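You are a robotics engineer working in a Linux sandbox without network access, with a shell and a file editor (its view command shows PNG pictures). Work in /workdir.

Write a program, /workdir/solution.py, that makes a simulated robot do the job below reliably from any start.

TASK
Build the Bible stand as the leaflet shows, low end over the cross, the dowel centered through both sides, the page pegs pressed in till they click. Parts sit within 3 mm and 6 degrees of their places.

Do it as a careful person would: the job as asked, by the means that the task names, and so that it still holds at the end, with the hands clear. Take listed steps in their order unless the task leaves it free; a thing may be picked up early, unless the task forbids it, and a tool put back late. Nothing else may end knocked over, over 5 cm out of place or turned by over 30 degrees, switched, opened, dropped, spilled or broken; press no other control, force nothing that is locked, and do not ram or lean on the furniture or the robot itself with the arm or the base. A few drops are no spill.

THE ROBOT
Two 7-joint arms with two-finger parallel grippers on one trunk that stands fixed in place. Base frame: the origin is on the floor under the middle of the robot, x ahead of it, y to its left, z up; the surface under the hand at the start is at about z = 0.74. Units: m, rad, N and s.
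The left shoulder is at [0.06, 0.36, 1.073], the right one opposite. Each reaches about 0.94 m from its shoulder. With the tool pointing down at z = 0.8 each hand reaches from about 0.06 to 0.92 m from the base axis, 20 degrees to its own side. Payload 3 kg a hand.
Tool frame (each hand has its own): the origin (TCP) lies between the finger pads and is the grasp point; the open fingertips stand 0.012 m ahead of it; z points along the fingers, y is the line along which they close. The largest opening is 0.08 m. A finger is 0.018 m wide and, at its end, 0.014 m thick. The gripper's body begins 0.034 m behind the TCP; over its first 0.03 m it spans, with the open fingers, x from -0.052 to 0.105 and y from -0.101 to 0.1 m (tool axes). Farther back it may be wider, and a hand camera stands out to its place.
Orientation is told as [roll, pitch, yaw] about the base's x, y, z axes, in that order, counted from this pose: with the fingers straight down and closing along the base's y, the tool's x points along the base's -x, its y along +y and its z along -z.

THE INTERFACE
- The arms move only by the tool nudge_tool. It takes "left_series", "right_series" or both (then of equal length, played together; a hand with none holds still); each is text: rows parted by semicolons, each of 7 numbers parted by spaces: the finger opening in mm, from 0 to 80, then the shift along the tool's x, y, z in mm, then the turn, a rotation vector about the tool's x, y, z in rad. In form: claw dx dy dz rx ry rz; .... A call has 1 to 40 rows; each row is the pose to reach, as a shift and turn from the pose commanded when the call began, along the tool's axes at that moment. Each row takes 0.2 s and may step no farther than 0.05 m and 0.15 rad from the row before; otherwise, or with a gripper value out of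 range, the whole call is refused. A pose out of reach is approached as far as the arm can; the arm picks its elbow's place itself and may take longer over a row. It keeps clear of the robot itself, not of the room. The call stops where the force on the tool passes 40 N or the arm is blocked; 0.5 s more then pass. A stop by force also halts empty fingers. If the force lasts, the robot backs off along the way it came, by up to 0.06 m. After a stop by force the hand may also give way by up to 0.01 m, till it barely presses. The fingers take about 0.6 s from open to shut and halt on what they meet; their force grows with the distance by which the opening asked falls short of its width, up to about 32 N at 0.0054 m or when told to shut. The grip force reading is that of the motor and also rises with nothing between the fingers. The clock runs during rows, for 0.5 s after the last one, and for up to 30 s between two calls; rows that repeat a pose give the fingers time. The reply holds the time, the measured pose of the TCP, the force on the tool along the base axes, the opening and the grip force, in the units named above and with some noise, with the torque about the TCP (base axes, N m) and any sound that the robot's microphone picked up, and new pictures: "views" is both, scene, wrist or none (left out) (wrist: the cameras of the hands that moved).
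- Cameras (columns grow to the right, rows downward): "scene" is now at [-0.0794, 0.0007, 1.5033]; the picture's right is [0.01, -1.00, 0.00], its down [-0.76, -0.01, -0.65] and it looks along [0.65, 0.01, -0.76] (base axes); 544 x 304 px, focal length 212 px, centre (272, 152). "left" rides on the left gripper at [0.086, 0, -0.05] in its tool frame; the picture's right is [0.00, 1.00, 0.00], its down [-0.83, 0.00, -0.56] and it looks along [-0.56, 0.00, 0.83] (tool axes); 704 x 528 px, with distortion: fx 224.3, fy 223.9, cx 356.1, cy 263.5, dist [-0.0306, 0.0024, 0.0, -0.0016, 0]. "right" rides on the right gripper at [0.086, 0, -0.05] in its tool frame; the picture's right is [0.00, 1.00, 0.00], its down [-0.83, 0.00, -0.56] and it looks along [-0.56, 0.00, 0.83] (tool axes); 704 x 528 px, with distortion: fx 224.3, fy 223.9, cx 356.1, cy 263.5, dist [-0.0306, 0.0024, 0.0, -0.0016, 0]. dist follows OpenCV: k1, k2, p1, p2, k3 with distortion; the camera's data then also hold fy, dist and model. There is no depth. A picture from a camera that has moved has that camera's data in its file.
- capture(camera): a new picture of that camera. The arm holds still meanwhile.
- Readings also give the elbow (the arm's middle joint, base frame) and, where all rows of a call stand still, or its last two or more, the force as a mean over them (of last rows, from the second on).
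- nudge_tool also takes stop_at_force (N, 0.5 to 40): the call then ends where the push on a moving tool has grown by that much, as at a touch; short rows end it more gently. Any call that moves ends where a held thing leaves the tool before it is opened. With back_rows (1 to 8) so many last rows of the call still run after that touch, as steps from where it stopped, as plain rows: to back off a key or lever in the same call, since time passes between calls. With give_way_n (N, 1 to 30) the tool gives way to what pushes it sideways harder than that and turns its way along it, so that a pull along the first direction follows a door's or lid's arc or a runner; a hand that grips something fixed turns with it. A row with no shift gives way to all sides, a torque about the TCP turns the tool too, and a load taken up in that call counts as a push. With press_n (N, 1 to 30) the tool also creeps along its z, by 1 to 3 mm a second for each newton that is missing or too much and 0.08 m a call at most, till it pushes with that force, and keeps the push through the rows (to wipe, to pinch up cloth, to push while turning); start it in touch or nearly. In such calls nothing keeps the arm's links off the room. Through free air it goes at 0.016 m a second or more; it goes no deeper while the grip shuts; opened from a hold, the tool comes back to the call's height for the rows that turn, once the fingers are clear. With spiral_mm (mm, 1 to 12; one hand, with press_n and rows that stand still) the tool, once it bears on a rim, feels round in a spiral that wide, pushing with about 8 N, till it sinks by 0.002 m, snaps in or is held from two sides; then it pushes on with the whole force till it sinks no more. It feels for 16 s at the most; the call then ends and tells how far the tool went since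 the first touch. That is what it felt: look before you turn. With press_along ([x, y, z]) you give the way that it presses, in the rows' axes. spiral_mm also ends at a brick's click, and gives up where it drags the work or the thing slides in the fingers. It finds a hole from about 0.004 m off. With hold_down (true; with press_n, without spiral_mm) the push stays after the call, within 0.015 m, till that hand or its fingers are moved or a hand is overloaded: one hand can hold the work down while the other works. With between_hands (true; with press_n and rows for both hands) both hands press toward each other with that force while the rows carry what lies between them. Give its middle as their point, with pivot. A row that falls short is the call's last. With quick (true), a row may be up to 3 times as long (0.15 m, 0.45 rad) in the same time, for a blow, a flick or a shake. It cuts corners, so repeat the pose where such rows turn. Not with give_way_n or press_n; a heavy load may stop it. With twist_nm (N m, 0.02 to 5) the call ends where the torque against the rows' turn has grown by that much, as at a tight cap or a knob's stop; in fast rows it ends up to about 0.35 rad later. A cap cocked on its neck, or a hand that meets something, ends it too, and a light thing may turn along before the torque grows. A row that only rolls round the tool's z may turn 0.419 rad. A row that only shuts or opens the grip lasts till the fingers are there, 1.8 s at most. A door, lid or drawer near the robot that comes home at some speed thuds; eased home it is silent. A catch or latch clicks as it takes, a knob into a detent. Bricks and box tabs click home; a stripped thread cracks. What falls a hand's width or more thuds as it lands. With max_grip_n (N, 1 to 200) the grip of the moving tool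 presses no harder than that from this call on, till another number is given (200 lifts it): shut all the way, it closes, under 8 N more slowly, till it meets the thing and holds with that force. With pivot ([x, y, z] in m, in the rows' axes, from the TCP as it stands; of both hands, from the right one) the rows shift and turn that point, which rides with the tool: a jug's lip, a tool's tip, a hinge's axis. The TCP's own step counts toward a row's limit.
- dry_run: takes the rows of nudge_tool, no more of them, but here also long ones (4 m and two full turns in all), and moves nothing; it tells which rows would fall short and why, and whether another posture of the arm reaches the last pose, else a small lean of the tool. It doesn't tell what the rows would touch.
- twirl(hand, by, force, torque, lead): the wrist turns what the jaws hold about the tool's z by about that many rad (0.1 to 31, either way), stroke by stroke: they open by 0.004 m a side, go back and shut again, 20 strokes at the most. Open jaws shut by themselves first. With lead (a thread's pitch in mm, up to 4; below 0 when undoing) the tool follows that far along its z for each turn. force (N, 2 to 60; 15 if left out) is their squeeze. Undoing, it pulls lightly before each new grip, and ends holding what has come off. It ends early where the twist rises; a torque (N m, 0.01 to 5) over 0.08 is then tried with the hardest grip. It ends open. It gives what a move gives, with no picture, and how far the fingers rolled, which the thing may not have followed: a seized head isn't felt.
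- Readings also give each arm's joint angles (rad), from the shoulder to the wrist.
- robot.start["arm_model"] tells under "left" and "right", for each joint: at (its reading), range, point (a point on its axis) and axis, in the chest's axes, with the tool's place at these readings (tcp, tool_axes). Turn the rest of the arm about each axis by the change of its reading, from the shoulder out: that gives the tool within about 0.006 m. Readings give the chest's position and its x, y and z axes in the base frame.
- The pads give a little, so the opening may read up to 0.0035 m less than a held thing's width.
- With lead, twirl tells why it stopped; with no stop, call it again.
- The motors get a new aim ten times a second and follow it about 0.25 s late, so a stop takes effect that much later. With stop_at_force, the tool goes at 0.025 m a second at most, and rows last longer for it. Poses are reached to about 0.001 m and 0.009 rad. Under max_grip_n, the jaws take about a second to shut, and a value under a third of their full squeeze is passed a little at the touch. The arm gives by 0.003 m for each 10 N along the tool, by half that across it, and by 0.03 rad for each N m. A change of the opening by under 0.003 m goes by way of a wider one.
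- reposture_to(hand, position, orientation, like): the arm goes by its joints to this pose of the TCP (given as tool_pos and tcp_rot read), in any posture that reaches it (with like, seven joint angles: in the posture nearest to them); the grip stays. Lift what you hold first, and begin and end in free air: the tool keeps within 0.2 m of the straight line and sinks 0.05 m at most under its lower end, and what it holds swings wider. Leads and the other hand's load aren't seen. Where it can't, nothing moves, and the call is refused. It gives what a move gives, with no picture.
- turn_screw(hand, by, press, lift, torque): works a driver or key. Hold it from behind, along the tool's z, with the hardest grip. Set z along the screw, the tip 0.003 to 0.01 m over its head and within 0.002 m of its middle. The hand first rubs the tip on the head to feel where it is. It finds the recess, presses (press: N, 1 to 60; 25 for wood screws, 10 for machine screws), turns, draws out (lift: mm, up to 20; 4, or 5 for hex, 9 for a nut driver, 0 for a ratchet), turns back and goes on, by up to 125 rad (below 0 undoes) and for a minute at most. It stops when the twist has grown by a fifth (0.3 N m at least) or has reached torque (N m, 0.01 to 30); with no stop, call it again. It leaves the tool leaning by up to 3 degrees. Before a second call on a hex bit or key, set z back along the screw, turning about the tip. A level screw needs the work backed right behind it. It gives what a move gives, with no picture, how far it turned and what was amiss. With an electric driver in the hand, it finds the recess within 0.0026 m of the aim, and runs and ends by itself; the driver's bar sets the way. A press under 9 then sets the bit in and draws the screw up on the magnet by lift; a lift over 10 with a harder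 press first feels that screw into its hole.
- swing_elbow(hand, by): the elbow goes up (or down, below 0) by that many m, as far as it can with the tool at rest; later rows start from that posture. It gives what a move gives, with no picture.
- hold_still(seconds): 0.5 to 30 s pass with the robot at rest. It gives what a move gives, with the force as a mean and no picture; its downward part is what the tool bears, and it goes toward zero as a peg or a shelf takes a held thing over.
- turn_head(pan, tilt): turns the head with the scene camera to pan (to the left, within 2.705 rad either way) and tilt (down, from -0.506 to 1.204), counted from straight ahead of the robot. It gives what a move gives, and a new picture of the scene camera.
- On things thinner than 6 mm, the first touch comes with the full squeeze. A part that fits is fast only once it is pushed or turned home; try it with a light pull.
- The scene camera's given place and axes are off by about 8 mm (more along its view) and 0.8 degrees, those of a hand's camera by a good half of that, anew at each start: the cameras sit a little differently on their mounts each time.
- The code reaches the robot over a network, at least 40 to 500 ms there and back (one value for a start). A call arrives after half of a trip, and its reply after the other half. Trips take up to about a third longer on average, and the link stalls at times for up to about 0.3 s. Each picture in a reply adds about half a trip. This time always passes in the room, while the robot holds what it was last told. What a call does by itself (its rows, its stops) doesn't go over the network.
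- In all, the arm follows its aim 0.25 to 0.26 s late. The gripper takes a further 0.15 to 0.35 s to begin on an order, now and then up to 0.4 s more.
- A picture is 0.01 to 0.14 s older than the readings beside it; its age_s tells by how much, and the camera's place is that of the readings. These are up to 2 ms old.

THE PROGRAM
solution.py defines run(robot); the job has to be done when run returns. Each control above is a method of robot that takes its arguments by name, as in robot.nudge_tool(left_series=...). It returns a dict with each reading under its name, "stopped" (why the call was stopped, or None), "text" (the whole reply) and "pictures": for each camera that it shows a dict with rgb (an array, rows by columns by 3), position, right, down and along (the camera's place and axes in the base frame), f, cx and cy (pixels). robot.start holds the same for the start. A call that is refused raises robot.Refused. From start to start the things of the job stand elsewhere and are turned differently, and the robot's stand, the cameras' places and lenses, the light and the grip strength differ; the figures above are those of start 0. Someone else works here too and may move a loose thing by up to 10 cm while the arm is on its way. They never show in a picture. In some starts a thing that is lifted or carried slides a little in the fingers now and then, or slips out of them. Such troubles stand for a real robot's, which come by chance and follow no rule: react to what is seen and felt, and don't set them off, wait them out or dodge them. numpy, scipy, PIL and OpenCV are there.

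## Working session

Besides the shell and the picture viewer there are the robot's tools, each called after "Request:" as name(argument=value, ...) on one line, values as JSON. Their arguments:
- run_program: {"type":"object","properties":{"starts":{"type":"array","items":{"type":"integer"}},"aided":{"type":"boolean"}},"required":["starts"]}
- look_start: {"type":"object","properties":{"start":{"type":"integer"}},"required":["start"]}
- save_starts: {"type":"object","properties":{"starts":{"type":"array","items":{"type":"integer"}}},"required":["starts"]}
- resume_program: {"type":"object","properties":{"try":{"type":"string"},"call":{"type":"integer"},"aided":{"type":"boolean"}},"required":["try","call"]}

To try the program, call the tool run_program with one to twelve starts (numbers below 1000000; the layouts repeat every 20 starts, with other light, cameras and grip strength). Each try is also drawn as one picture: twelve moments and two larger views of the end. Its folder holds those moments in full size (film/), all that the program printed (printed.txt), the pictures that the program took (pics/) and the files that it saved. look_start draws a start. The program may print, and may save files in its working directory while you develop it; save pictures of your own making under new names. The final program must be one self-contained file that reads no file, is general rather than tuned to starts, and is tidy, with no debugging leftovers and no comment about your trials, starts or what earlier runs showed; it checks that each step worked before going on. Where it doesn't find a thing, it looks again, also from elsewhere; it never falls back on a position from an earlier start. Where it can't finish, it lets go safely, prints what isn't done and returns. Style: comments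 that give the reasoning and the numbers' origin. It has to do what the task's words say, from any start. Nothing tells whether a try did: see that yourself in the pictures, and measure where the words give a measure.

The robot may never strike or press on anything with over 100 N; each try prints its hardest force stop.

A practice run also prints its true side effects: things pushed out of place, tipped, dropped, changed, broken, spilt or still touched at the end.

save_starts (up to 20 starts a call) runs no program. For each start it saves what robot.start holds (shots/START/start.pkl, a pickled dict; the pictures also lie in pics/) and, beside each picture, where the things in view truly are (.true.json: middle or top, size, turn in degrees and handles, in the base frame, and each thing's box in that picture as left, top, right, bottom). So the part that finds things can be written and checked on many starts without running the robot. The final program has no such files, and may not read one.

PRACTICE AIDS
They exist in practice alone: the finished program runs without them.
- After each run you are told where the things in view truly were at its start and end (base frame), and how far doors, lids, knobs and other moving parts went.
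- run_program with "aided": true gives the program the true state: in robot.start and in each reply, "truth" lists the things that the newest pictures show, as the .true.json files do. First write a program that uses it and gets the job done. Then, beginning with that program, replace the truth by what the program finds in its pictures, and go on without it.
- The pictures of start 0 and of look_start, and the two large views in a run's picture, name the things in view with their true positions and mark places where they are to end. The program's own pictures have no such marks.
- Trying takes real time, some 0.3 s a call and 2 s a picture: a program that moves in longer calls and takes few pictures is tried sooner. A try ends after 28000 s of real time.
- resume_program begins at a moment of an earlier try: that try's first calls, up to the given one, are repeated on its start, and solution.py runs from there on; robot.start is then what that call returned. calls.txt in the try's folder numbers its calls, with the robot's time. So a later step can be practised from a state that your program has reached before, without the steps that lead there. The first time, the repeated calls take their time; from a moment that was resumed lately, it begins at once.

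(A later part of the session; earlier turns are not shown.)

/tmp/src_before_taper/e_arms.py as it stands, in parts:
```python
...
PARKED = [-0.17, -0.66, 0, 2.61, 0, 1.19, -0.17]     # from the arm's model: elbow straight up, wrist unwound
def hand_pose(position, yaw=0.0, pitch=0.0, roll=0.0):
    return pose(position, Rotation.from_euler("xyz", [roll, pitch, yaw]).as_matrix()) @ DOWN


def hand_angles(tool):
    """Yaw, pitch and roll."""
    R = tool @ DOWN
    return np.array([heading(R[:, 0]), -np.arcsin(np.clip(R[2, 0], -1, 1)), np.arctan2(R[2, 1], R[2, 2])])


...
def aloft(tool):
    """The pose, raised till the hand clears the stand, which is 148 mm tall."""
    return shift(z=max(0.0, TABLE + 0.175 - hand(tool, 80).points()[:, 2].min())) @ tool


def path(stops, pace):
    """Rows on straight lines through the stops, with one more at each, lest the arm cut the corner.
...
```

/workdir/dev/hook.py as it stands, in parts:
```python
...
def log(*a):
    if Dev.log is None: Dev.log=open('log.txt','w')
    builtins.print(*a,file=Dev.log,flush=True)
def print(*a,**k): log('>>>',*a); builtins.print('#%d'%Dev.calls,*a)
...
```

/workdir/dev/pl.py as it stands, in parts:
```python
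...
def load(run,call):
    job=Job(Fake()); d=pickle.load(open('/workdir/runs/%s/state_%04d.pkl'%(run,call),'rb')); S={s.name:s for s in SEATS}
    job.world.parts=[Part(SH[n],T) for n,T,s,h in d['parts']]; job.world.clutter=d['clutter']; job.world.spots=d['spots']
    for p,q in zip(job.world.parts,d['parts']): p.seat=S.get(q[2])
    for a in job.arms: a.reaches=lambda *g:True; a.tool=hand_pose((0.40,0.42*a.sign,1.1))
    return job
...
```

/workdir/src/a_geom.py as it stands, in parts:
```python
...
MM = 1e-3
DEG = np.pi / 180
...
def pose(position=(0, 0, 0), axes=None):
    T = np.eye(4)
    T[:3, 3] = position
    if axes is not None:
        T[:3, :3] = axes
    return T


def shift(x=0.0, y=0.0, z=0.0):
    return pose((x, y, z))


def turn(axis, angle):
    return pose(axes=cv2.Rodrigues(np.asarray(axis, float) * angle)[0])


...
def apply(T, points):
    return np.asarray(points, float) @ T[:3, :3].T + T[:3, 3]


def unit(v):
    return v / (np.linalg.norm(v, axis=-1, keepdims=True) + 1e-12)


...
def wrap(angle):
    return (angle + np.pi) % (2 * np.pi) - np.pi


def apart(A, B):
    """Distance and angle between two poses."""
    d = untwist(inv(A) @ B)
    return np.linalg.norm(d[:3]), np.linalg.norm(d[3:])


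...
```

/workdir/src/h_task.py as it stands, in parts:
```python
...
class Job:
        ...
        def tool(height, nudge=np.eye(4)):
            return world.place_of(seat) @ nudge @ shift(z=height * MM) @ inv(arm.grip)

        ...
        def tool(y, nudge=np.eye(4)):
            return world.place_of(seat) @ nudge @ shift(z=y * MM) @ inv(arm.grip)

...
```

View /workdir/runs/023_start26/film.png

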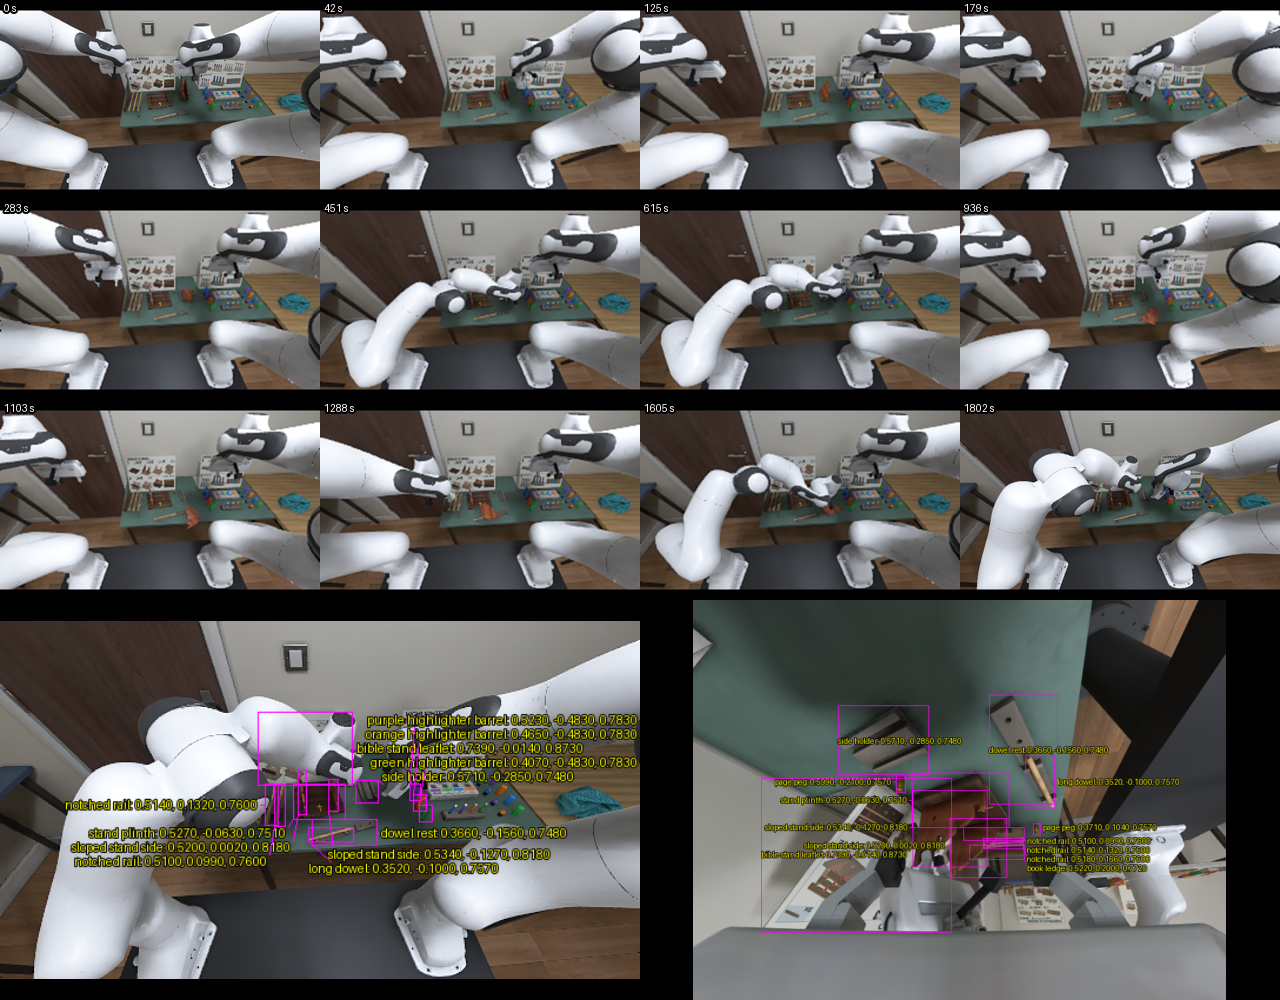

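```bash
cd /workdir; cat dev/kin.py; python3 -c "
import pickle,numpy as np
np.set_printoptions(suppress=True,precision=4,linewidth=200)
s=pickle.load(open('shots/0/start.pkl','rb'))
print(s.keys())
import json
for h in ('left','right'):
    m=s['arm_model'][h]; print(h, type(m), m.keys() if hasattr(m,'keys') else '')
    for k,v in m.items():
        if isinstance(v,list) and v and isinstance(v[0],dict):
            for j in v: print('  ',j)
        else: print('  ',k,v)
print({k:v for k,v in s.items() if 'chest' in k})
"; grep "dry " runs/023_start26/log.txt | sed 's/.*dry //' | sed 's/[0-9]\+\(\.[0-9]\+\)\?/N/g' | sort | uniq -c | sort -rn | head -30
```

```text
from dv import *
ST=pickle.load(open('/workdir/shots/0/start.pkl','rb'))
CH=pose(ST['chest position'],np.array(ST['chest axes']).T)
def fk(name,q):
    m=ST['arm_model'][name]; T=CH.copy(); pts=[]
    for a,at,p,ax in zip(q,m['at'],m['point'],m['axis']):
        pts.append(apply(T,p)); T=T@shift(*p)@turn(unit(np.array(ax)),a-at)@shift(*-np.array(p))
    return T@pose(m['tcp'],np.array(m['tool_axes']).T),np.array(pts)
def ik(name,goal,q3=0,q0=None):
    m=ST['arm_model'][name]; lo,hi=np.array(m['range']).T; s=1 if name=='left' else -1
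    q0=np.array(m['at']) if q0 is None else q0
    def r(q): return np.r_[untwist(inv(goal)@fk(name,q)[0])*[10,10,10,1,1,1],0.03*(q[2]-q3)]
    f=least_squares(r,np.clip(q0,lo+.01,hi-.01),bounds=(lo,hi)); return f.x,np.abs(f.fun[:6]).max()
if __name__=='__main__':
    for n in ('left','right'):
        print(fk(n,ST[n+'_joint angles'])[0],ST[n+'_tool_pos'])
    for name,s in (('left',1),('right',-1)):
        print(name)
        def show(tag,T):
            q,e=ik(name,T); print('%-22s'%tag,'ypr',np.degrees(hand_angles(T)).round(),'q',q,'err %.3f'%e,'elbow',fk(name,q)[1][3],'wrist',fk(name,q)[1][4])
        show('park',hand_pose((0.40,0.42*s,1.1)))
        for x,y,z,yaw,el in SURVEY: show('survey',eye_pose(np.array([x,y*s,z]),yaw*s*DEG,el*DEG))
        for px,py in ((.47,-.13),(.49,0),(.47,.08),(.64,.08)):
            for k,sp in SPOTS.items():
                for spot in sp:
                    if k in (LEDGE,) : continue
                    eye,target=apply(shift(px,py,.762),np.array([spot,(0,0,55)])*[MM,s*MM,MM])
                    show('%s %.2f %.2f'%(k.name,px,py),eye_pose(eye,heading(target-eye),np.arcsin(unit(eye-target)[2])))
dict_keys(['stopped', 'text', 't', 'left_tool_pos', 'left_tcp_rot', 'left_wrist_force', 'left_ft_torque', 'left_gripper_width', 'left_gripper_force', 'left_joint angles', 'left_elbow', 'right_tool_pos', 'right_tcp_rot', 'right_wrist_force', 'right_ft_torque', 'right_gripper_width', 'right_gripper_force', 'right_joint angles', 'right_elbow', 'chest position', 'chest axes', 'head pan, tilt', 'pictures', 'arm_model'])
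left <class 'dict'> dict_keys(['at', 'range', 'point', 'axis', 'slides', 'tcp', 'tool_axes'])
   at [0.20438, -0.26058, 0.14818, 2.39564, 0.04503, 1.00391, 0.32393]
   range [[-2.86234, 2.86234], [-1.72788, 1.72788], [-2.86234, 2.86234], [0.10472, 3.03687], [-2.86234, 2.86234], [-0.57596, 3.12414], [-3.64774, 2.07694]]
   point [[0.06, 0.36, 0.0], [0.06, 0.36, 0.0], [-0.0197, 0.3765, 0.3053], [0.055, 0.3486, 0.3264], [0.403, 0.228, 0.1897], [0.403, 0.228, 0.1897], [0.4864, 0.2001, 0.0828]]
   axis [[0.0, 0.0, -1.0], [0.203, 0.9792, 0.0], [0.2522, -0.0523, -0.9663], [0.3404, 0.9395, 0.038], [-0.8, 0.2681, 0.5368], [0.3178, 0.9482, 0.0], [-0.0001, 0.0, 1.0]]
   slides [False, False, False, False, False, False, False]
   tcp [0.4865, 0.2001, -0.0172]
   tool_axes [[-1.0, -0.0005, -0.0001], [-0.0005, 1.0, 0.0], [0.0001, 0.0, -1.0]]
right <class 'dict'> dict_keys(['at', 'range', 'point', 'axis', 'slides', 'tcp', 'tool_axes'])
   at [0.20036, -0.09652, 0.09338, 2.22355, 0.01065, 1.01439, 0.28746]
   range [[-2.86234, 2.86234], [-1.72788, 1.72788], [-2.86234, 2.86234], [0.10472, 3.03687], [-2.86234, 2.86234], [-0.57596, 3.12414], [-3.64774, 2.07694]]
   point [[0.06, -0.36, 0.0], [0.06, -0.36, 0.0], [0.0302, -0.3661, 0.3145], [0.1087, -0.3422, 0.3224], [0.4629, -0.2365, 0.1896], [0.4629, -0.2365, 0.1896], [0.5473, -0.2115, 0.0826]]
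   axis [[0.0, 0.0, 1.0], [-0.199, 0.98, 0.0], [-0.0945, -0.0192, 0.9953], [-0.2891, 0.9572, -0.009], [0.8142, 0.241, -0.5283], [-0.2838, 0.9589, 0.0], [-0.0001, 0.0, -1.0]]
   slides [False, False, False, False, False, False, False]
   tcp [0.5473, -0.2115, -0.0174]
   tool_axes [[-1.0, -0.0004, 0.0001], [-0.0004, 1.0, 0.0], [-0.0001, 0.0, -1.0]]
{'chest position': [0.0001, -0.0001, 1.0728], 'chest axes': [[1.0, 0.0004, 0.0], [-0.0004, 1.0, 0.0], [0.0, 0.0, 1.0]]}
     47 left hand would fall short: row N, N, N, N, N, N, N, N, N, N, N, N, N, N, N (row N: the arm would meet the other arm; short by N m and N
     32 left hand would fall short: row N, N, N, N, N, N, N, N, N, N, N, N, N, N, N, N, N, N, N, N, N, N, N, N, N, N, N, N, N (row N
     29 left hand would fall short: row N, N, N, N, N, N, N, N, N, N, N, N, N, N (row N: the arm would meet the other arm; short by N m and N
     27 left hand would fall short: row N, N, N, N, N, N, N, N, N, N, N, N, N, N, N, N, N, N, N, N, N, N, N, N, N, N, N, N, N, N (ro
     23 right hand would fall short: row N, N, N, N, N, N, N, N, N, N, N, N, N, N (row N: the arm would meet the other arm; short by N m an
     19 left hand would fall short: row N, N, N, N, N, N, N, N, N, N, N, N, N, N, N, N, N, N, N, N, N, N, N, N, N, N, N, N (row N: t
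     17 left hand would fall short: row N, N, N, N, N, N, N, N, N, N, N, N, N, N (row N: the arm is stretched; short by N m and N rad; 
     16 right hand would fall short: row N, N, N, N, N, N, N, N, N, N, N, N, N, N (row N: the arm would meet the other arm; short by N m and N
     16 left hand would fall short: row N, N, N, N, N, N, N, N, N, N, N, N, N, N, N (row N: the arm is stretched; short by N m and N r
     15 right hand would fall short: row N, N, N, N, N, N, N, N, N, N, N, N (row N: the arm would meet the other arm; short by N m and N 
     15 right hand would fall short: row N, N, N, N, N, N, N, N, N, N (row N: the arm would meet the other arm; short by N m and N rad; no 
     15 left hand would fall short: row N, N, N, N, N, N, N, N, N, N, N, N, N, N, N, N (row N: the arm is stretched; short by N m and N
     15 left hand would fall short: row N, N, N, N, N, N, N, N, N, N, N, N, N (row N: the arm would meet the other arm; short by N m and N
     14 right hand would fall short: row N, N, N, N, N, N, N, N, N, N, N, N, N, N, N, N, N, N (row N: the arm would meet the other arm; sho
     14 right hand would fall short: row N, N, N, N, N, N, N, N, N, N, N, N, N, N, N, N (row N: the arm would meet the other arm; short by N.
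     14 left hand would fall short: row N, N, N, N, N, N, N, N, N (row N: the arm is stretched; short by N m and N rad; no clear posture rea
     13 left hand would fall short: row N, N, N, N, N, N, N, N, N, N, N, N, N (row N: the arm is stretched; short by N m and N rad; no c
     12 right hand would fall short: row N, N, N, N, N, N, N, N, N, N, N, N, N (row N: the arm would meet the other arm; short by N m and N.
     12 left hand would fall short: row N, N, N, N, N, N, N, N, N, N (row N: the arm is stretched; short by N m and N rad; no clear posture
     11 right hand would fall short: row N, N, N, N, N, N, N, N, N, N, N, N, N, N (row N: the arm would meet the other arm; short by N m and N.
     11 left hand would fall short: row N, N, N, N, N, N, N, N, N, N, N, N, N, N (row N: the arm would meet the other arm; short by N m and
     10 right hand would fall short: row N, N, N, N, N, N, N, N, N, N, N, N, N (row N: the arm would meet the other arm; short by N m and N
     10 left hand would fall short: row N, N, N, N, N, N, N, N, N, N, N, N, N, N, N (row N: the arm would meet the other arm; short by N m
     10 left hand would fall short: row N, N, N, N, N, N, N, N, N, N, N, N (row N: the arm is stretched; short by N m and N rad; no clear
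     10 left hand would fall short: row N, N, N, N, N, N, N, N, N, N, N (row N: the arm is stretched; short by N m and N rad; no clear pos
     10 left hand would fall short: row N, N, N, N, N, N, N, N, N, N (row N: the arm would meet the other arm; short by N m and N rad; no c
      9 right hand would fall short: row N, N, N, N, N, N, N, N, N, N, N, N (row N: the arm would meet the other arm; short by N m and N rad
      9 right hand would fall short: row N, N, N, N, N, N, N, N, N, N, N (row N: the arm would meet the other arm; short by N m and N rad; 
      9 right hand would fall short: row N, N, N, N, N, N, N, N, N, N, N (row N: the arm would meet the other arm; short by N m and N rad;
      9 left hand would fall short: row N, N, N, N, N, N, N, N, N, N, N, N, N, N, N, N, N (row N: the arm would meet the other arm; short by
```

```bash
cd /workdir; grep -v "truth err" runs/023_start26/log.txt | grep -v "dry " | cut -c1-260 | tail -n +151 | head -70; grep "dry " runs/023_start26/log.txt | sed -n '1,12p' | cut -c1-400; grep -n "#13[12][0-9] " runs/023_start26/log.txt | cut -c1-300; head -c 1500 runs/023_start26/calls.txt; ls runs/023_start26 | head -30
```

```text
  locate #1398 side+0 v[139, 140] sup 0.70/0.70 x [ 0.05 -0.12  0.09] [0.01 0.01 0.01] seat [-130.34   56.97    4.46] [-89.84   0.2  179.06]
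    settle #1400 calls=2 miss [ 0.49 -0.14 -0.34] [ 1.39  0.26 -2.52]
    slide #1401 left asked [  7.34   0.82 -28.61] went [  7.1   1.  -28.3] stop False F [ 0.16  0.04 -0.07] w 58.1
    settle #1401 calls=0 miss [-0.24  0.18  0.31] [ 1.39  0.26 -2.52]
    fingers #1402 left 0 w 40.8 F [ 0.12 -0.04  0.19]
    slide #1403 left asked [ 0.  0. 30.] went [ 0.1  0.5 30.4] stop False F [-0.09  0.15 -0.49] w 40.8
>>> hand_over
>>> At the right side: the side cannot be set in as it is held.
>>> put_down
    slide #1436 left asked [ 0.  0. 30.] went [-0.1 -0.3 29.2] stop False F [-0.09 -0.06 -0.36] w 40.8
  laying 5.9s [ 464.88 -239.34  755.73] [ 25.84 -15.3   -0.17]
    carried #1764 left at 0.84
      #1765 t=1610.2 nud stopped in row 21 (left hand): touch
    slide #1765 left asked [ -0.    -0.   -55.39] went [  0.3   0.7 -37.6] stop True F [ 1.1  0.3 -0.6] w 40.8
    fingers #1766 left 51 w 50.8 F [-0.04  0.13 -0.21]
== survey  (call 1768, t=1620) wall 2907 cpu 320
  review [('plinth', '0.87', True), ('side', '0.71', True)]
  find_all v141-154 17s missing {}
== right side  (call 1798, t=1676) wall 2987 cpu 345
  pick 0.9s total 49 right side tcp [ 464.16 -242.41  770.35] ypr [25.5  -1.62  7.39] held at [-65.  -8.  21.] cost 8.0 open 58 crowd 0.0
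  locate #1801 side+0 v[155] sup 0.75/0.75 x [-0.01  0.09  0.17] [ 0.02 -0.   -0.07] seat [-151.56 -106.82    1.47] [ -97.41    1.63 -161.07]
    slide #1802 right asked [  2.63   2.86 -62.52] went [  3.5   5.2 -64.8] stop False F [ 0.31 -0.14  0.04] w 57.9
  locate #1803 side+0 v[155, 156] sup 0.70/0.70 x [-0.02 -0.08  0.11] [ 0.02  0.03 -0.02] seat [-151.57 -106.9     1.61] [ -97.44    1.61 -161.09]
    settle #1805 calls=2 miss [-0.55 -0.15 -0.08] [0.97 0.8  2.57]
    slide #1806 right asked [ -0.37   4.02 -29.65] went [  0.6   4.  -28.7] stop False F [ 0.12 -0.08 -0.13] w 57.9
    settle #1809 calls=3 miss [-0.03 -0.12  0.05] [0.97 0.8  2.57]
    fingers #1810 right 0 w 40.8 F [-0.13 -0.34  0.16]
    slide #1811 right asked [ 0.  0. 30.] went [-1.2 -0.6 29.5] stop False F [ 0.21 -0.23 -0.46] w 40.8
>>> hand_over
    carried #1826 right at 0.82
  locate #1829 side+0 v[157, 158] sup 0.59/0.55/0.54/0.53/0.42/0.53/0.49 x [ 0.61 -0.15 -0.18] [-1.18  0.14 -0.88] seat [-114.31   40.99  109.1 ] [-50.38  10.45 -21.69]
  locate #1831 side+0 v[157, 158, 159] sup 0.57/0.57/0.57/0.57/0.28/0.57/0.51 x [ 0.13 -0.07  0.43] [-0.33  0.46 -0.23] seat [-114.09   40.86  109.38] [-50.74   9.96 -21.82]
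    settle #1832 calls=1 miss [-0.34 -0.09 -0.02] [-1.44 -0.15  0.79]
    slide #1833 left asked [ -1.27 -22.73 -19.38] went [ -0.1 -22.7 -19.2] stop False F [-0.17 -0.08  0.24] w 18.0
    settle #1838 calls=5 miss [-0.03 -0.77  0.28] [-2.45  1.38  2.08]
    fingers #1839 left 0 w 8.6 F [ 0.05 -0.36 -0.19]
    fingers #1840 right 51 w 51.1 F [-0.27  0.25 -0.15]
      #1842 t=1765.5 nud right hand out of reach, approached as far as the arm can: row 12 (row 12: joint 3, 5 at its end (1 is at the shoulder); short by 0.011 m and 0.105 ra | l[ 0.55  0.28  0.12  2.24  1.49  0.66 -0.68] | r[-2.61  0.34  2.88  2.59 -2.83 -0.
      #1843 t=1767.0 nud right hand out of reach, approached as far as the arm can: row 3 (row 3: joint 3, 5 at its end (1 is at the shoulder); short by 0.008 m and 0.07 rad) | l[ 0.55  0.28  0.12  2.24  1.49  0.66 -0.68] | r[-2.61  0.34  2.88  2.59 -2.85 -0.4
      #1844 t=1768.4 nud right hand out of reach, approached as far as the arm can: row 3 (row 3: joint 3, 5 at its end (1 is at the shoulder); short by 0.008 m and 0.07 rad) | l[ 0.55  0.28  0.12  2.24  1.49  0.66 -0.68] | r[-2.61  0.34  2.86  2.59 -2.84 -0.4
      #1845 t=1774.6 rep right | l[ 0.55  0.28  0.12  2.24  1.49  0.66 -0.68] | r[-0.18 -0.66  0.    2.62 -0.    1.19 -0.17]
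    carried #1847 left at 0.92
  locate #1850 plinth+1 v[160, 161] sup 0.66/0.66 x [-0.25 -0.02 -0.  ] [-0.   -0.    0.05] at [527.2  -62.65 762.  ] [ 0.   -0.    6.55]
  locate #1850 side+0 v[160, 161] sup 0.64/0.64/0.64/0.64/0.64/0.65 x [-0.12  0.03  0.07] [-0.25  0.19  0.01] seat [-0.45  0.91 44.14] [0.13 0.41 0.01]
    settle #1854 calls=4 miss [-0.46  0.17  0.21] [-0.01 -3.86  1.48]
      #1855 t=1794.8 nud stopped in row 14 (left hand): touch
    slide #1855 left asked [ -0.    -0.   -19.71] went [  0.5   0.2 -15.1] stop True F [-0.9 -0.1  0.2] w 8.6
  locate #1857 plinth+1 v[162, 163] sup 0.69/0.69 x [-0.14 -0.2  -0.  ] [-0.    0.   -0.01] at [527.09 -62.87 762.  ] [-0.   -0.    6.54]
  locate #1857 side+0 v[162, 163] sup 0.65/0.65/0.63/0.35/0.59/0.65 x [ 0.02 -0.02  0.62] [-0.03  0.12 -0.09] seat [0.16 0.53 0.09] [ 0.03 -0.11 -0.04]
    fingers #1858 left 19 w 18.9 F [ 0.12 -0.06 -0.09]
  locate #1861 plinth+1 v[164, 165] sup 0.62/0.62 x [ 0.12 -0.03 -0.  ] [-0.    0.   -0.01] at [527.21 -62.88 762.  ] [-0.    0.    6.53]
  locate #1861 side+0 v[164, 165] sup 0.66 x [-0.37  0.21  0.43] [-0.03 -0.31 -0.11] seat [-0.37  0.21  0.43] [-0.03 -0.31 -0.11]
>>> BAD 0.6 130.4 218.2 173.0 181.4 199.5 276.4 179.4 182.0 t=1801 wall 3208 cpu 351 pics 165
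      #144 t=336.1 dry left hand would fall short: row 19, 20, 21, 22, 23, 24, 25, 26, 27, 28, 29, 30, 31 (row 19: the arm would meet the other arm; short by 0.007 m and 0.0
      #145 t=336.1 dry left hand would fall short: row 19, 20, 21, 22, 23, 24, 25, 26, 27, 28, 29, 30, 31 (row 19: the arm would meet the other arm; short by 0.007 m and 0.0
      #146 t=336.1 dry left hand would fall short: row 26, 27, 28, 29, 30, 31, 32, 33, 34, 35, 36, 37, 38 (row 26: the arm would meet the other arm; short by 0.027 m and 0.1
      #147 t=336.1 dry left hand would fall short: row 26, 27, 28, 29, 30, 31, 32, 33, 34, 35, 36, 37, 38 (row 26: the arm would meet the other arm; short by 0.027 m and 0.1
      #157 t=386.6 dry right hand would fall short: row 9, 10, 11, 12, 13, 14, 15, 16, 17, 18, 19, 20, 21, 22, 23 (row 9: the arm would meet the other arm; short by 0.016 m 
      #159 t=386.6 dry right hand would fall short: row 7, 8, 9, 10, 11, 12, 13, 14, 15, 16, 17, 18, 19 (row 7: the arm would meet the other arm; short by 0.013 m and 0.035 
      #161 t=386.6 dry right hand would fall short: row 10, 11, 12, 13, 14, 15, 16, 17, 18, 19, 20, 21, 22, 23 (row 10: the arm would meet the other arm; short by 0.021 m an
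      #163 t=386.6 dry right hand would fall short: row 10, 11, 12, 13, 14, 15, 16, 17, 18, 19, 20, 21, 22, 23, 24, 25 (row 10: the arm would meet the other arm; short by 0.
      #165 t=386.6 dry right hand would fall short: row 11, 12, 13, 14, 15, 16, 17, 18, 19, 20, 21, 22, 23, 24, 25, 26 (row 11: the arm would meet the other arm; short by 0.
      #166 t=386.6 dry left hand would fall short: row 16, 17, 18 (row 16: joint 6 at its end (1 is at the shoulder); short by 0.018 m and 0.0 rad; another posture of the ar
      #167 t=386.6 dry left hand would fall short: row 20, 21, 22 (row 20: joint 6 at its end (1 is at the shoulder); short by 0.033 m and 0.0 rad; another posture of the ar
      #168 t=386.6 dry left hand would fall short: row 20, 21 (row 20: joint 6, 7 at its end (1 is at the shoulder); short by 0.021 m and 0.017 rad; another posture of the a
801:    settle #1315 calls=6 miss [0.25 0.06 0.42] [ 2.08 -2.51 -0.44]
802:    fingers #1316 left 0 w 8.9 F [-0.07 -0.29 -0.01]
803:    fingers #1317 right 51 w 51.4 F [ 0.11  0.   -0.19]
804:      #1320 t=1233.0 dry left hand would fall short: row 5, 6, 7, 8, 9, 10, 11, 12, 13, 14, 15, 16, 17, 18, 19, 20, 21, 22 (row 5: joint 1, 6 at its end (1 is at the shoulder)
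807:    slide #1323 left asked [ 0.  0. 30.] went [ 0.1 -0.6 29.9] stop False F [-0.08 -0.11 -0.64] w 8.9
809:    carried #1324 left at 0.94
810:      #1326 t=1258.2 nud left hand out of reach, approached as far as the arm can: row 19 (row 19: joint 1, 6 at its end (1 is at the shoulder); short by 0.003 m and 0.017 rad | l[ 2.86 -0.78 -2.18  2.64 -0.28 -0.58 -2.41] | r[-0.06 -0.67 -0.1   2.62 -0.07  1.19 -0.12]
811:      #1327 t=1259.5 nud left hand out of reach, approached as far as the arm can: row 1 (row 1: joint 1, 6 at its end (1 is at the shoulder); short by 0.036 m and 0.017 rad) | l[ 2.86 -0.83 -2.18  2.62 -0.26 -0.58 -2.47] | r[-0.06 -0.67 -0.1   2.62 -0.07  1.19 -0.12]
812:    slide #1327 left asked [  -0.     -0.   -199.85] went [   2.5   -1.7 -125.9] stop False F [-0.1 -0.7 -0.6] w 8.9
813:    fingers #1328 left 19 w 18.8 F [-0.01 -0.03 -0.15]
1 2.9 s nudge_tool
2 5.6 s nudge_tool
3 7.9 s nudge_tool
4 8.2 s capture
5 12.3 s nudge_tool
6 12.6 s capture
7 15.4 s nudge_tool
8 15.8 s capture
9 20.1 s nudge_tool
10 20.4 s capture
11 23.1 s nudge_tool
12 23.5 s capture
13 26.8 s nudge_tool
14 27.1 s capture
15 29.7 s nudge_tool
16 30.0 s capture
17 33.7 s nudge_tool
18 37.9 s nudge_tool
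19 38.2 s capture
20 42.2 s nudge_tool
21 42.6 s capture
22 45.5 s nudge_tool
23 45.9 s capture
24 50.1 s nudge_tool
25 50.5 s capture
26 53.2 s nudge_tool
27 53.5 s capture
28 56.8 s nudge_tool
29 57.2 s capture
30 59.8 s nudge_tool
31 60.2 s capture
32 63.8 s nudge_tool
33 94.1 s dry_run
34 98.7 s nudge_tool
35 99.0 s capture
36 103.0 s nudge_tool
37 103.4 s capture
38 105.2 s nudge_tool
39 108.0 s nudge_tool
40 110.1 s nudge_tool
41 112.5 s nudge_tool
42 112.8 s dry_run
43 115.0 s nudge_tool
44 117.3 s nudge_tool
45 120.9 s nudge_tool
46 123.2 s nudge_tool
47 125.1 s nudge_tool
48 127.4 s nudge_tool
49 127.7 s capture
50 131.8 s nudge_tool
51 132.2 s capture
52 135.0 s nudge_tool
53 135.3 s capture
54 139.5 s nudge_tool
55 139.8 s capture
56 142.5 s nudge_tool
57 142.9 s capture
58 146.1 s nudge_tool
59 146.5 s capture
60 149.2 s nudge_tool
61 149.6 s capture
62 153.0 s nudge_tool
63 154.8 s reposture_to
64 157.2 s nudge_tool
65 157.5 s capture
66 161.6 s nudge_tool
67 162.0 s capture
68 164.8 s nudge_tool
69 165.1 s capture
70 169.4 s nudge_tool
71 169.7 s capture
72 172.3 s nudge_tool
73 172.7 s capture
74 175.9 s nudge_tool
75 176.2calls.txt
film
film.png
log.txt
pics
printed.txt
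solution.py
state_0047.pkl
state_0078.pkl
state_0105.pkl
state_0113.pkl
state_0143.pkl
state_1068.pkl
state_1098.pkl
state_1149.pkl
state_1180.pkl
state_1236.pkl
state_1266.pkl
state_1331.pkl
state_1392.pkl
state_1768.pkl
state_1798.pkl
v_017.pkl
v_018.pkl
v_019.pkl
v_020.pkl
v_021.pkl
v_022.pkl
v_023.pkl
v_024.pkl
```

```bash
cd /workdir/dev; cat dv.py | head -40; cat > kin2.py <<'EOF'
from dv import *
ST=pickle.load(open('/workdir/shots/0/start.pkl','rb'))
CH=pose(ST['chest position'],np.array(ST['chest axes']).T)
class Chain:
    def __init__(s,name):
        m=ST['arm_model'][name]; s.name=name; s.at=np.array(m['at']); s.p=np.array(m['point']); s.ax=unit(np.array(m['axis'])); s.lo,s.hi=np.array(m['range']).T
        s.T=pose(m['tcp'],Rotation.from_matrix(np.array(m['tool_axes']).T).as_matrix())
    def fk(s,q):
        R=CH[:3,:3].copy(); t=CH[:3,3].copy(); P=np.zeros((7,3)); A=np.zeros((7,3))
        for i in range(7):
            P[i]=R@s.p[i]+t; A[i]=R@s.ax[i]; r=cv2.Rodrigues(s.ax[i]*(q[i]-s.at[i]))[0]; R=R@r; t=P[i]-R@s.p[i]
        return pose(t,R)@s.T,P,A
    def step(s,q,goal,w=0.3,lam=0.02,iters=30,null=0.0):
        q=q.copy()
        for _ in range(iters):
            T,P,A=s.fk(q); e=np.r_[goal[:3,3]-T[:3,3],w*cv2.Rodrigues(goal[:3,:3]@T[:3,:3].T)[0].ravel()]
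            if np.linalg.norm(e)<1e-4: break
            J=np.r_[np.cross(A,T[:3,3]-P).T,w*A.T]
            for k in range(2):
                d=J.T@np.linalg.solve(J@J.T+lam**2*np.eye(6),e)
                bad=((q<=s.lo+1e-6)&(d<0))|((q>=s.hi-1e-6)&(d>0))
                if not bad.any(): break
                J=J*~bad
            d*=min(1,0.2/np.abs(d).max()); q=np.clip(q+d,s.lo,s.hi)
        T=s.fk(q)[0]
        return q,apart(T,goal)
    def follow(s,q,poses,**k):
        worst=0
        for g in poses:
            q,(d,a)=s.step(np.array(q,float),g,**k); worst=max(worst,d,a*0.2)
        return q,worst
if __name__=='__main__':
    L,Rr=Chain('left'),Chain('right')
    for c,q in ((L,[-0.17,0.12,1.1,2.84,-0.03,-0.57,-1.75]),(L,[-0.33,0.11,1.26,2.85,-0.01,-0.57,-1.73]),(L,[0.55,0.28,0.12,2.24,1.49,0.66,-0.68])):
        T=c.fk(np.array(q))[0]; print(T[:3,3],np.degrees(hand_angles(T)),T[:3,2]); print('  true',np.array(q))
        park=c.fk(np.array(PARKED))[0]
        for w,lam in ((0.3,0.02),(1,0.05),(0.3,0.1)):
            print('  sim ',*c.follow(PARKED,path([park,T@shift(z=-0.04),T],0.045),w=w,lam=lam))
EOF
python3 kin2.py
```

```text
import sys,glob,pickle,json
sys.path.insert(0,'/workdir/dev')
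from vis0 import save,mont,rectify
for f in sorted(glob.glob('/workdir/src/[a-y]_*.py')): exec(compile(open(f).read(),f,'exec'))
np.set_printoptions(suppress=True,linewidth=200,precision=2)
M0={'left':twist(np.array([3.4,-4.3,-5.9,-0.6,-1.3,7.3])*1e-3),'right':twist(np.array([0.6,-1.1,-6.7,-9.2,0.6,0.0])*1e-3)}
def toolT(st,h): return pose(st[h+'_tool_pos'],Rotation.from_euler('xyz',st[h+'_tcp_rot']).as_matrix())@DOWN
def givenT(d):
    u,_,vt=np.linalg.svd(np.array([d['right'],d['down'],d['along']]).T); return pose(d['position'],u@vt)
def oldsnaps(run,mode='given'):
    out=[]
    for f in sorted(glob.glob(run+'/snap_*.pkl')):
        r=pickle.load(open(f,'rb')); (h,d),=r['pictures'].items(); st=r['state']
        bl=np.concatenate([placed(np.delete(hand_blocks(st[k+'_gripper_width']*1000),[3,4] if k==h else [],0),toolT(st,k)) for k in ('left','right')])
        v=View(d,givenT(d),np.eye(4),bl); v.st=st; v.hand=h; v.off=v.nominal[:3,3]-(toolT(st,h)@LENS)[:3,3]; v.tag=f[-20:]
        out.append(v)
    for v in out:
        v.nominal=shift(*-np.mean([u.off for u in out if u.hand==v.hand],0))@v.nominal; v.eye=v.nominal@M0[v.hand]
    return out
def draw(fit,sc=3,pad=25,only=None):
    ims={}; k=0; box={}
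    for s in fit.sights:
        n=len(s.uv); v=s.view
        if id(v) not in ims: ims[id(v)]=cv2.resize((255*(np.clip(v.image,0,255)/255)**.75).astype(np.uint8),None,fx=sc,fy=sc,interpolation=cv2.INTER_CUBIC); box[id(v)]=[]
        im=ims[id(v)]; box[id(v)]+=list(s.uv)
        for uv,w in zip(s.uv,fit.weight[k:k+n] if hasattr(fit,'weight') else np.zeros(n)):
            cv2.circle(im,tuple(np.rint(((uv+.5)*sc-.5)*16).astype(int)),20,(0,255,0) if w>.4 else (255,0,255),-1,cv2.LINE_AA,4)
        k+=n
    out=[]
    for i,im in ims.items():
        if not box[i]: continue
        b=np.array(box[i]); lo=np.maximum(b.min(0)-pad,0).astype(int)*sc; hi=(b.max(0)+pad).astype(int)*sc
        out.append(im[lo[1]:hi[1],lo[0]:hi[0]][::-1,::-1])
    return out
def label_offsets(f,shape=None,bysign=False,minw=3):
    rows={}; k=0
    for s in f.sights:
        n=len(s.uv)
        if shape is None or s.shape is shape:
            M=inv(s.eye(f.x))@s.place(f.x); uv=s.view.pixels(apply(M,s.point))
[ 0.34 -0.04  0.96] [-151.76    1.83   47.21] [ 0.37 -0.64 -0.68]
  true [-0.17  0.12  1.1   2.84 -0.03 -0.57 -1.75]
  sim  [ 0.22  0.07  0.67  2.84 -0.15 -0.57 -1.63] 6.23477365534636e-05
  sim  [ 0.25  0.07  0.64  2.84 -0.15 -0.57 -1.62] 9.439260130410826e-05
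  sim  [ 0.32  0.07  0.57  2.84 -0.17 -0.57 -1.61] 7.043153077513773e-05
[ 0.34 -0.03  0.96] [-149.87    0.89   47.74] [ 0.38 -0.63 -0.67]
  true [-0.33  0.11  1.26  2.85 -0.01 -0.57 -1.73]
  sim  [ 0.24  0.05  0.65  2.85 -0.16 -0.57 -1.58] 5.470712897594423e-05
  sim  [ 0.26  0.05  0.62  2.85 -0.16 -0.57 -1.57] 9.072807981312371e-05
  sim  [ 0.33  0.04  0.55  2.85 -0.17 -0.58 -1.56] 8.267429543169346e-05
[ 0.48 -0.05  0.91] [ -3.94   0.62 -49.48] [-0.06 -0.76 -0.65]
  true [ 0.55  0.28  0.12  2.24  1.49  0.66 -0.68]
  sim  [ 0.46  0.28  0.21  2.24  1.47  0.64 -0.68] 2.7020065323196978e-05
  sim  [ 0.46  0.28  0.21  2.24  1.47  0.64 -0.68] 9.680141832326874e-06
  sim  [ 0.45  0.28  0.23  2.24  1.47  0.64 -0.68] 5.229351626436943e-05
```

```bash
cd /workdir/dev; cat > t50.py <<'EOF'
from kin2 import *
import re
def posture(sign,tool):
    shoulder=np.array([0.06,0.36*sign,1.073])
    z, flange = tool[:3, 2], apply(tool, -0.207 * Z)
    forearm = flange - shoulder
    for _ in range(5):
        wrist = flange - 0.088 * unit(forearm - (forearm @ z) * z)
        reach = wrist - shoulder
        far = np.linalg.norm(reach)
        dip = np.arccos(np.clip((far**2 + 0.393**2 - 0.327**2) / (2 * far * 0.393), -1, 1))
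        across = unit(np.cross(Z, reach))
        forearm = apply(turn(across, dip + 12.1*DEG), unit(reach))
    hinge=unit(np.cross(forearm,z))
    def ang(a,b,ax): return np.arctan2(np.cross(a,b)@ax,a@b)
    return far, -sign*ang(across,hinge,forearm), np.arccos(forearm@z), wrap(-sign*ang(hinge,tool[:3,1],z)+0.785)-0.785
if __name__=='__main__':
    for c,s in ((Chain('left'),1),(Chain('right'),-1)):
        for q in (PARKED,[0.55,0.28,0,2.24,1.49,0.66,-0.68],[0.2,0.2,0,1.5,-1,1.3,-3],[0.2,-0.3,0,2.9,0.3,1.3,1.5],[0.2,0.8,0,0.9,0.3,1.3,1.5]):
            print(np.array(q),np.array(posture(s,c.fk(np.array(q))[0])))
    rows=[]
    for f in sorted(glob.glob('/workdir/runs/021_*/log.txt')+glob.glob('/workdir/runs/019_*/log.txt')):
        for l in open(f):
            m=re.match(r'  pick \S+ (?:total \S+ )?(left|right) (\w+) tcp \[(.*?)\] ypr \[(.*?)\]',l)
            if m:
                s=1 if m[1]=='left' else -1; p=np.array(m[3].split(),float)*MM; a=np.array(m[4].split(),float)*DEG
                rows.append((m[2],m[1],*posture(s,hand_pose(p,*a)),*posture(s,aloft(hand_pose(p,*a)))))
    for n in ('side','dowel','rail','ledge','peg'):
        A=np.array([r[2:] for r in rows if r[0]==n]); print(n,len(A)); print(np.percentile(A,[0,10,50,90,100],axis=0))
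EOF
python3 t50.py
```

```text
[-0.17 -0.66  0.    2.61  0.    1.19 -0.17] [ 0.35  0.    1.19 -0.17]
[ 0.55  0.28  0.    2.24  1.49  0.66 -0.68] [ 0.46  1.49  0.66 -0.69]
[ 0.2  0.2  0.   1.5 -1.   1.3 -3. ] [ 0.63 -1.    1.3  -3.  ]
[ 0.2 -0.3  0.   2.9  0.3  1.3  1.5] [0.26 0.3  1.3  1.5 ]
[0.2 0.8 0.  0.9 0.3 1.3 1.5] [0.7 0.3 1.3 1.5]
[-0.17 -0.66  0.    2.61  0.    1.19 -0.17] [ 0.35 -0.    1.19 -0.17]
[ 0.55  0.28  0.    2.24  1.49  0.66 -0.68] [ 0.46  1.49  0.66 -0.68]
[ 0.2  0.2  0.   1.5 -1.   1.3 -3. ] [ 0.63 -1.    1.3  -3.  ]
[ 0.2 -0.3  0.   2.9  0.3  1.3  1.5] [0.26 0.3  1.3  1.5 ]
[0.2 0.8 0.  0.9 0.3 1.3 1.5] [0.7 0.3 1.3 1.5]
side 54
[[ 0.28 -3.14  0.05 -3.91  0.22 -3.1   0.05 -3.76]
 [ 0.37 -2.74  0.12 -3.81  0.24 -2.55  0.1  -3.22]
 [ 0.4  -1.88  0.26 -3.14  0.35 -1.26  0.21  1.37]
 [ 0.46  3.09  0.35  2.05  0.45  2.92  0.45  1.91]
 [ 0.58  3.14  0.72  2.35  0.57  3.14  1.    2.23]]
dowel 22
[[ 0.27 -3.    0.01 -3.68  0.26 -0.8   0.17 -3.72]
 [ 0.33 -2.2   0.05 -3.38  0.28 -0.19  0.23 -1.94]
 [ 0.4  -0.05  0.26 -1.07  0.37 -0.01  0.62 -0.94]
 [ 0.42  2.27  0.39  1.21  0.41  0.73  0.76 -0.16]
 [ 0.47  3.14  0.67  2.1   0.46  2.3   1.09  0.07]]
rail 70
[[ 0.26 -2.99  0.02 -3.66  0.2  -2.51  0.17 -3.87]
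 [ 0.29 -2.64  0.15 -3.42  0.23 -0.63  0.28  0.1 ]
 [ 0.39 -0.65  0.34  0.49  0.37 -0.31  0.64  0.68]
 [ 0.52  0.08  0.56  1.51  0.51  0.03  0.89  1.35]
 [ 0.64  2.28  0.77  2.33  0.63  1.27  1.02  2.09]]
ledge 21
[[ 0.31 -0.09  0.18 -0.02  0.3  -0.03  0.61 -0.03]
 [ 0.32 -0.02  0.21  0.03  0.32 -0.01  0.62  0.02]
 [ 0.38 -0.    0.3   0.2   0.38 -0.    0.65  0.19]
 [ 0.47  0.01  0.44  0.4   0.46  0.01  0.72  0.4 ]
 [ 0.48  0.06  0.47  0.66  0.48  0.02  0.75  0.66]]
peg 48
[[ 0.23 -3.    0.01 -3.89  0.21 -1.25  0.36 -1.93]
 [ 0.28 -1.46  0.06 -2.11  0.27 -0.14  0.55 -1.6 ]
 [ 0.4  -0.    0.25 -0.05  0.39 -0.    0.64 -0.04]
 [ 0.55  1.02  0.65  0.71  0.52  0.71  0.81  0.63]
 [ 0.68  1.27  1.24  2.34  0.68  0.86  1.44  2.25]]
```

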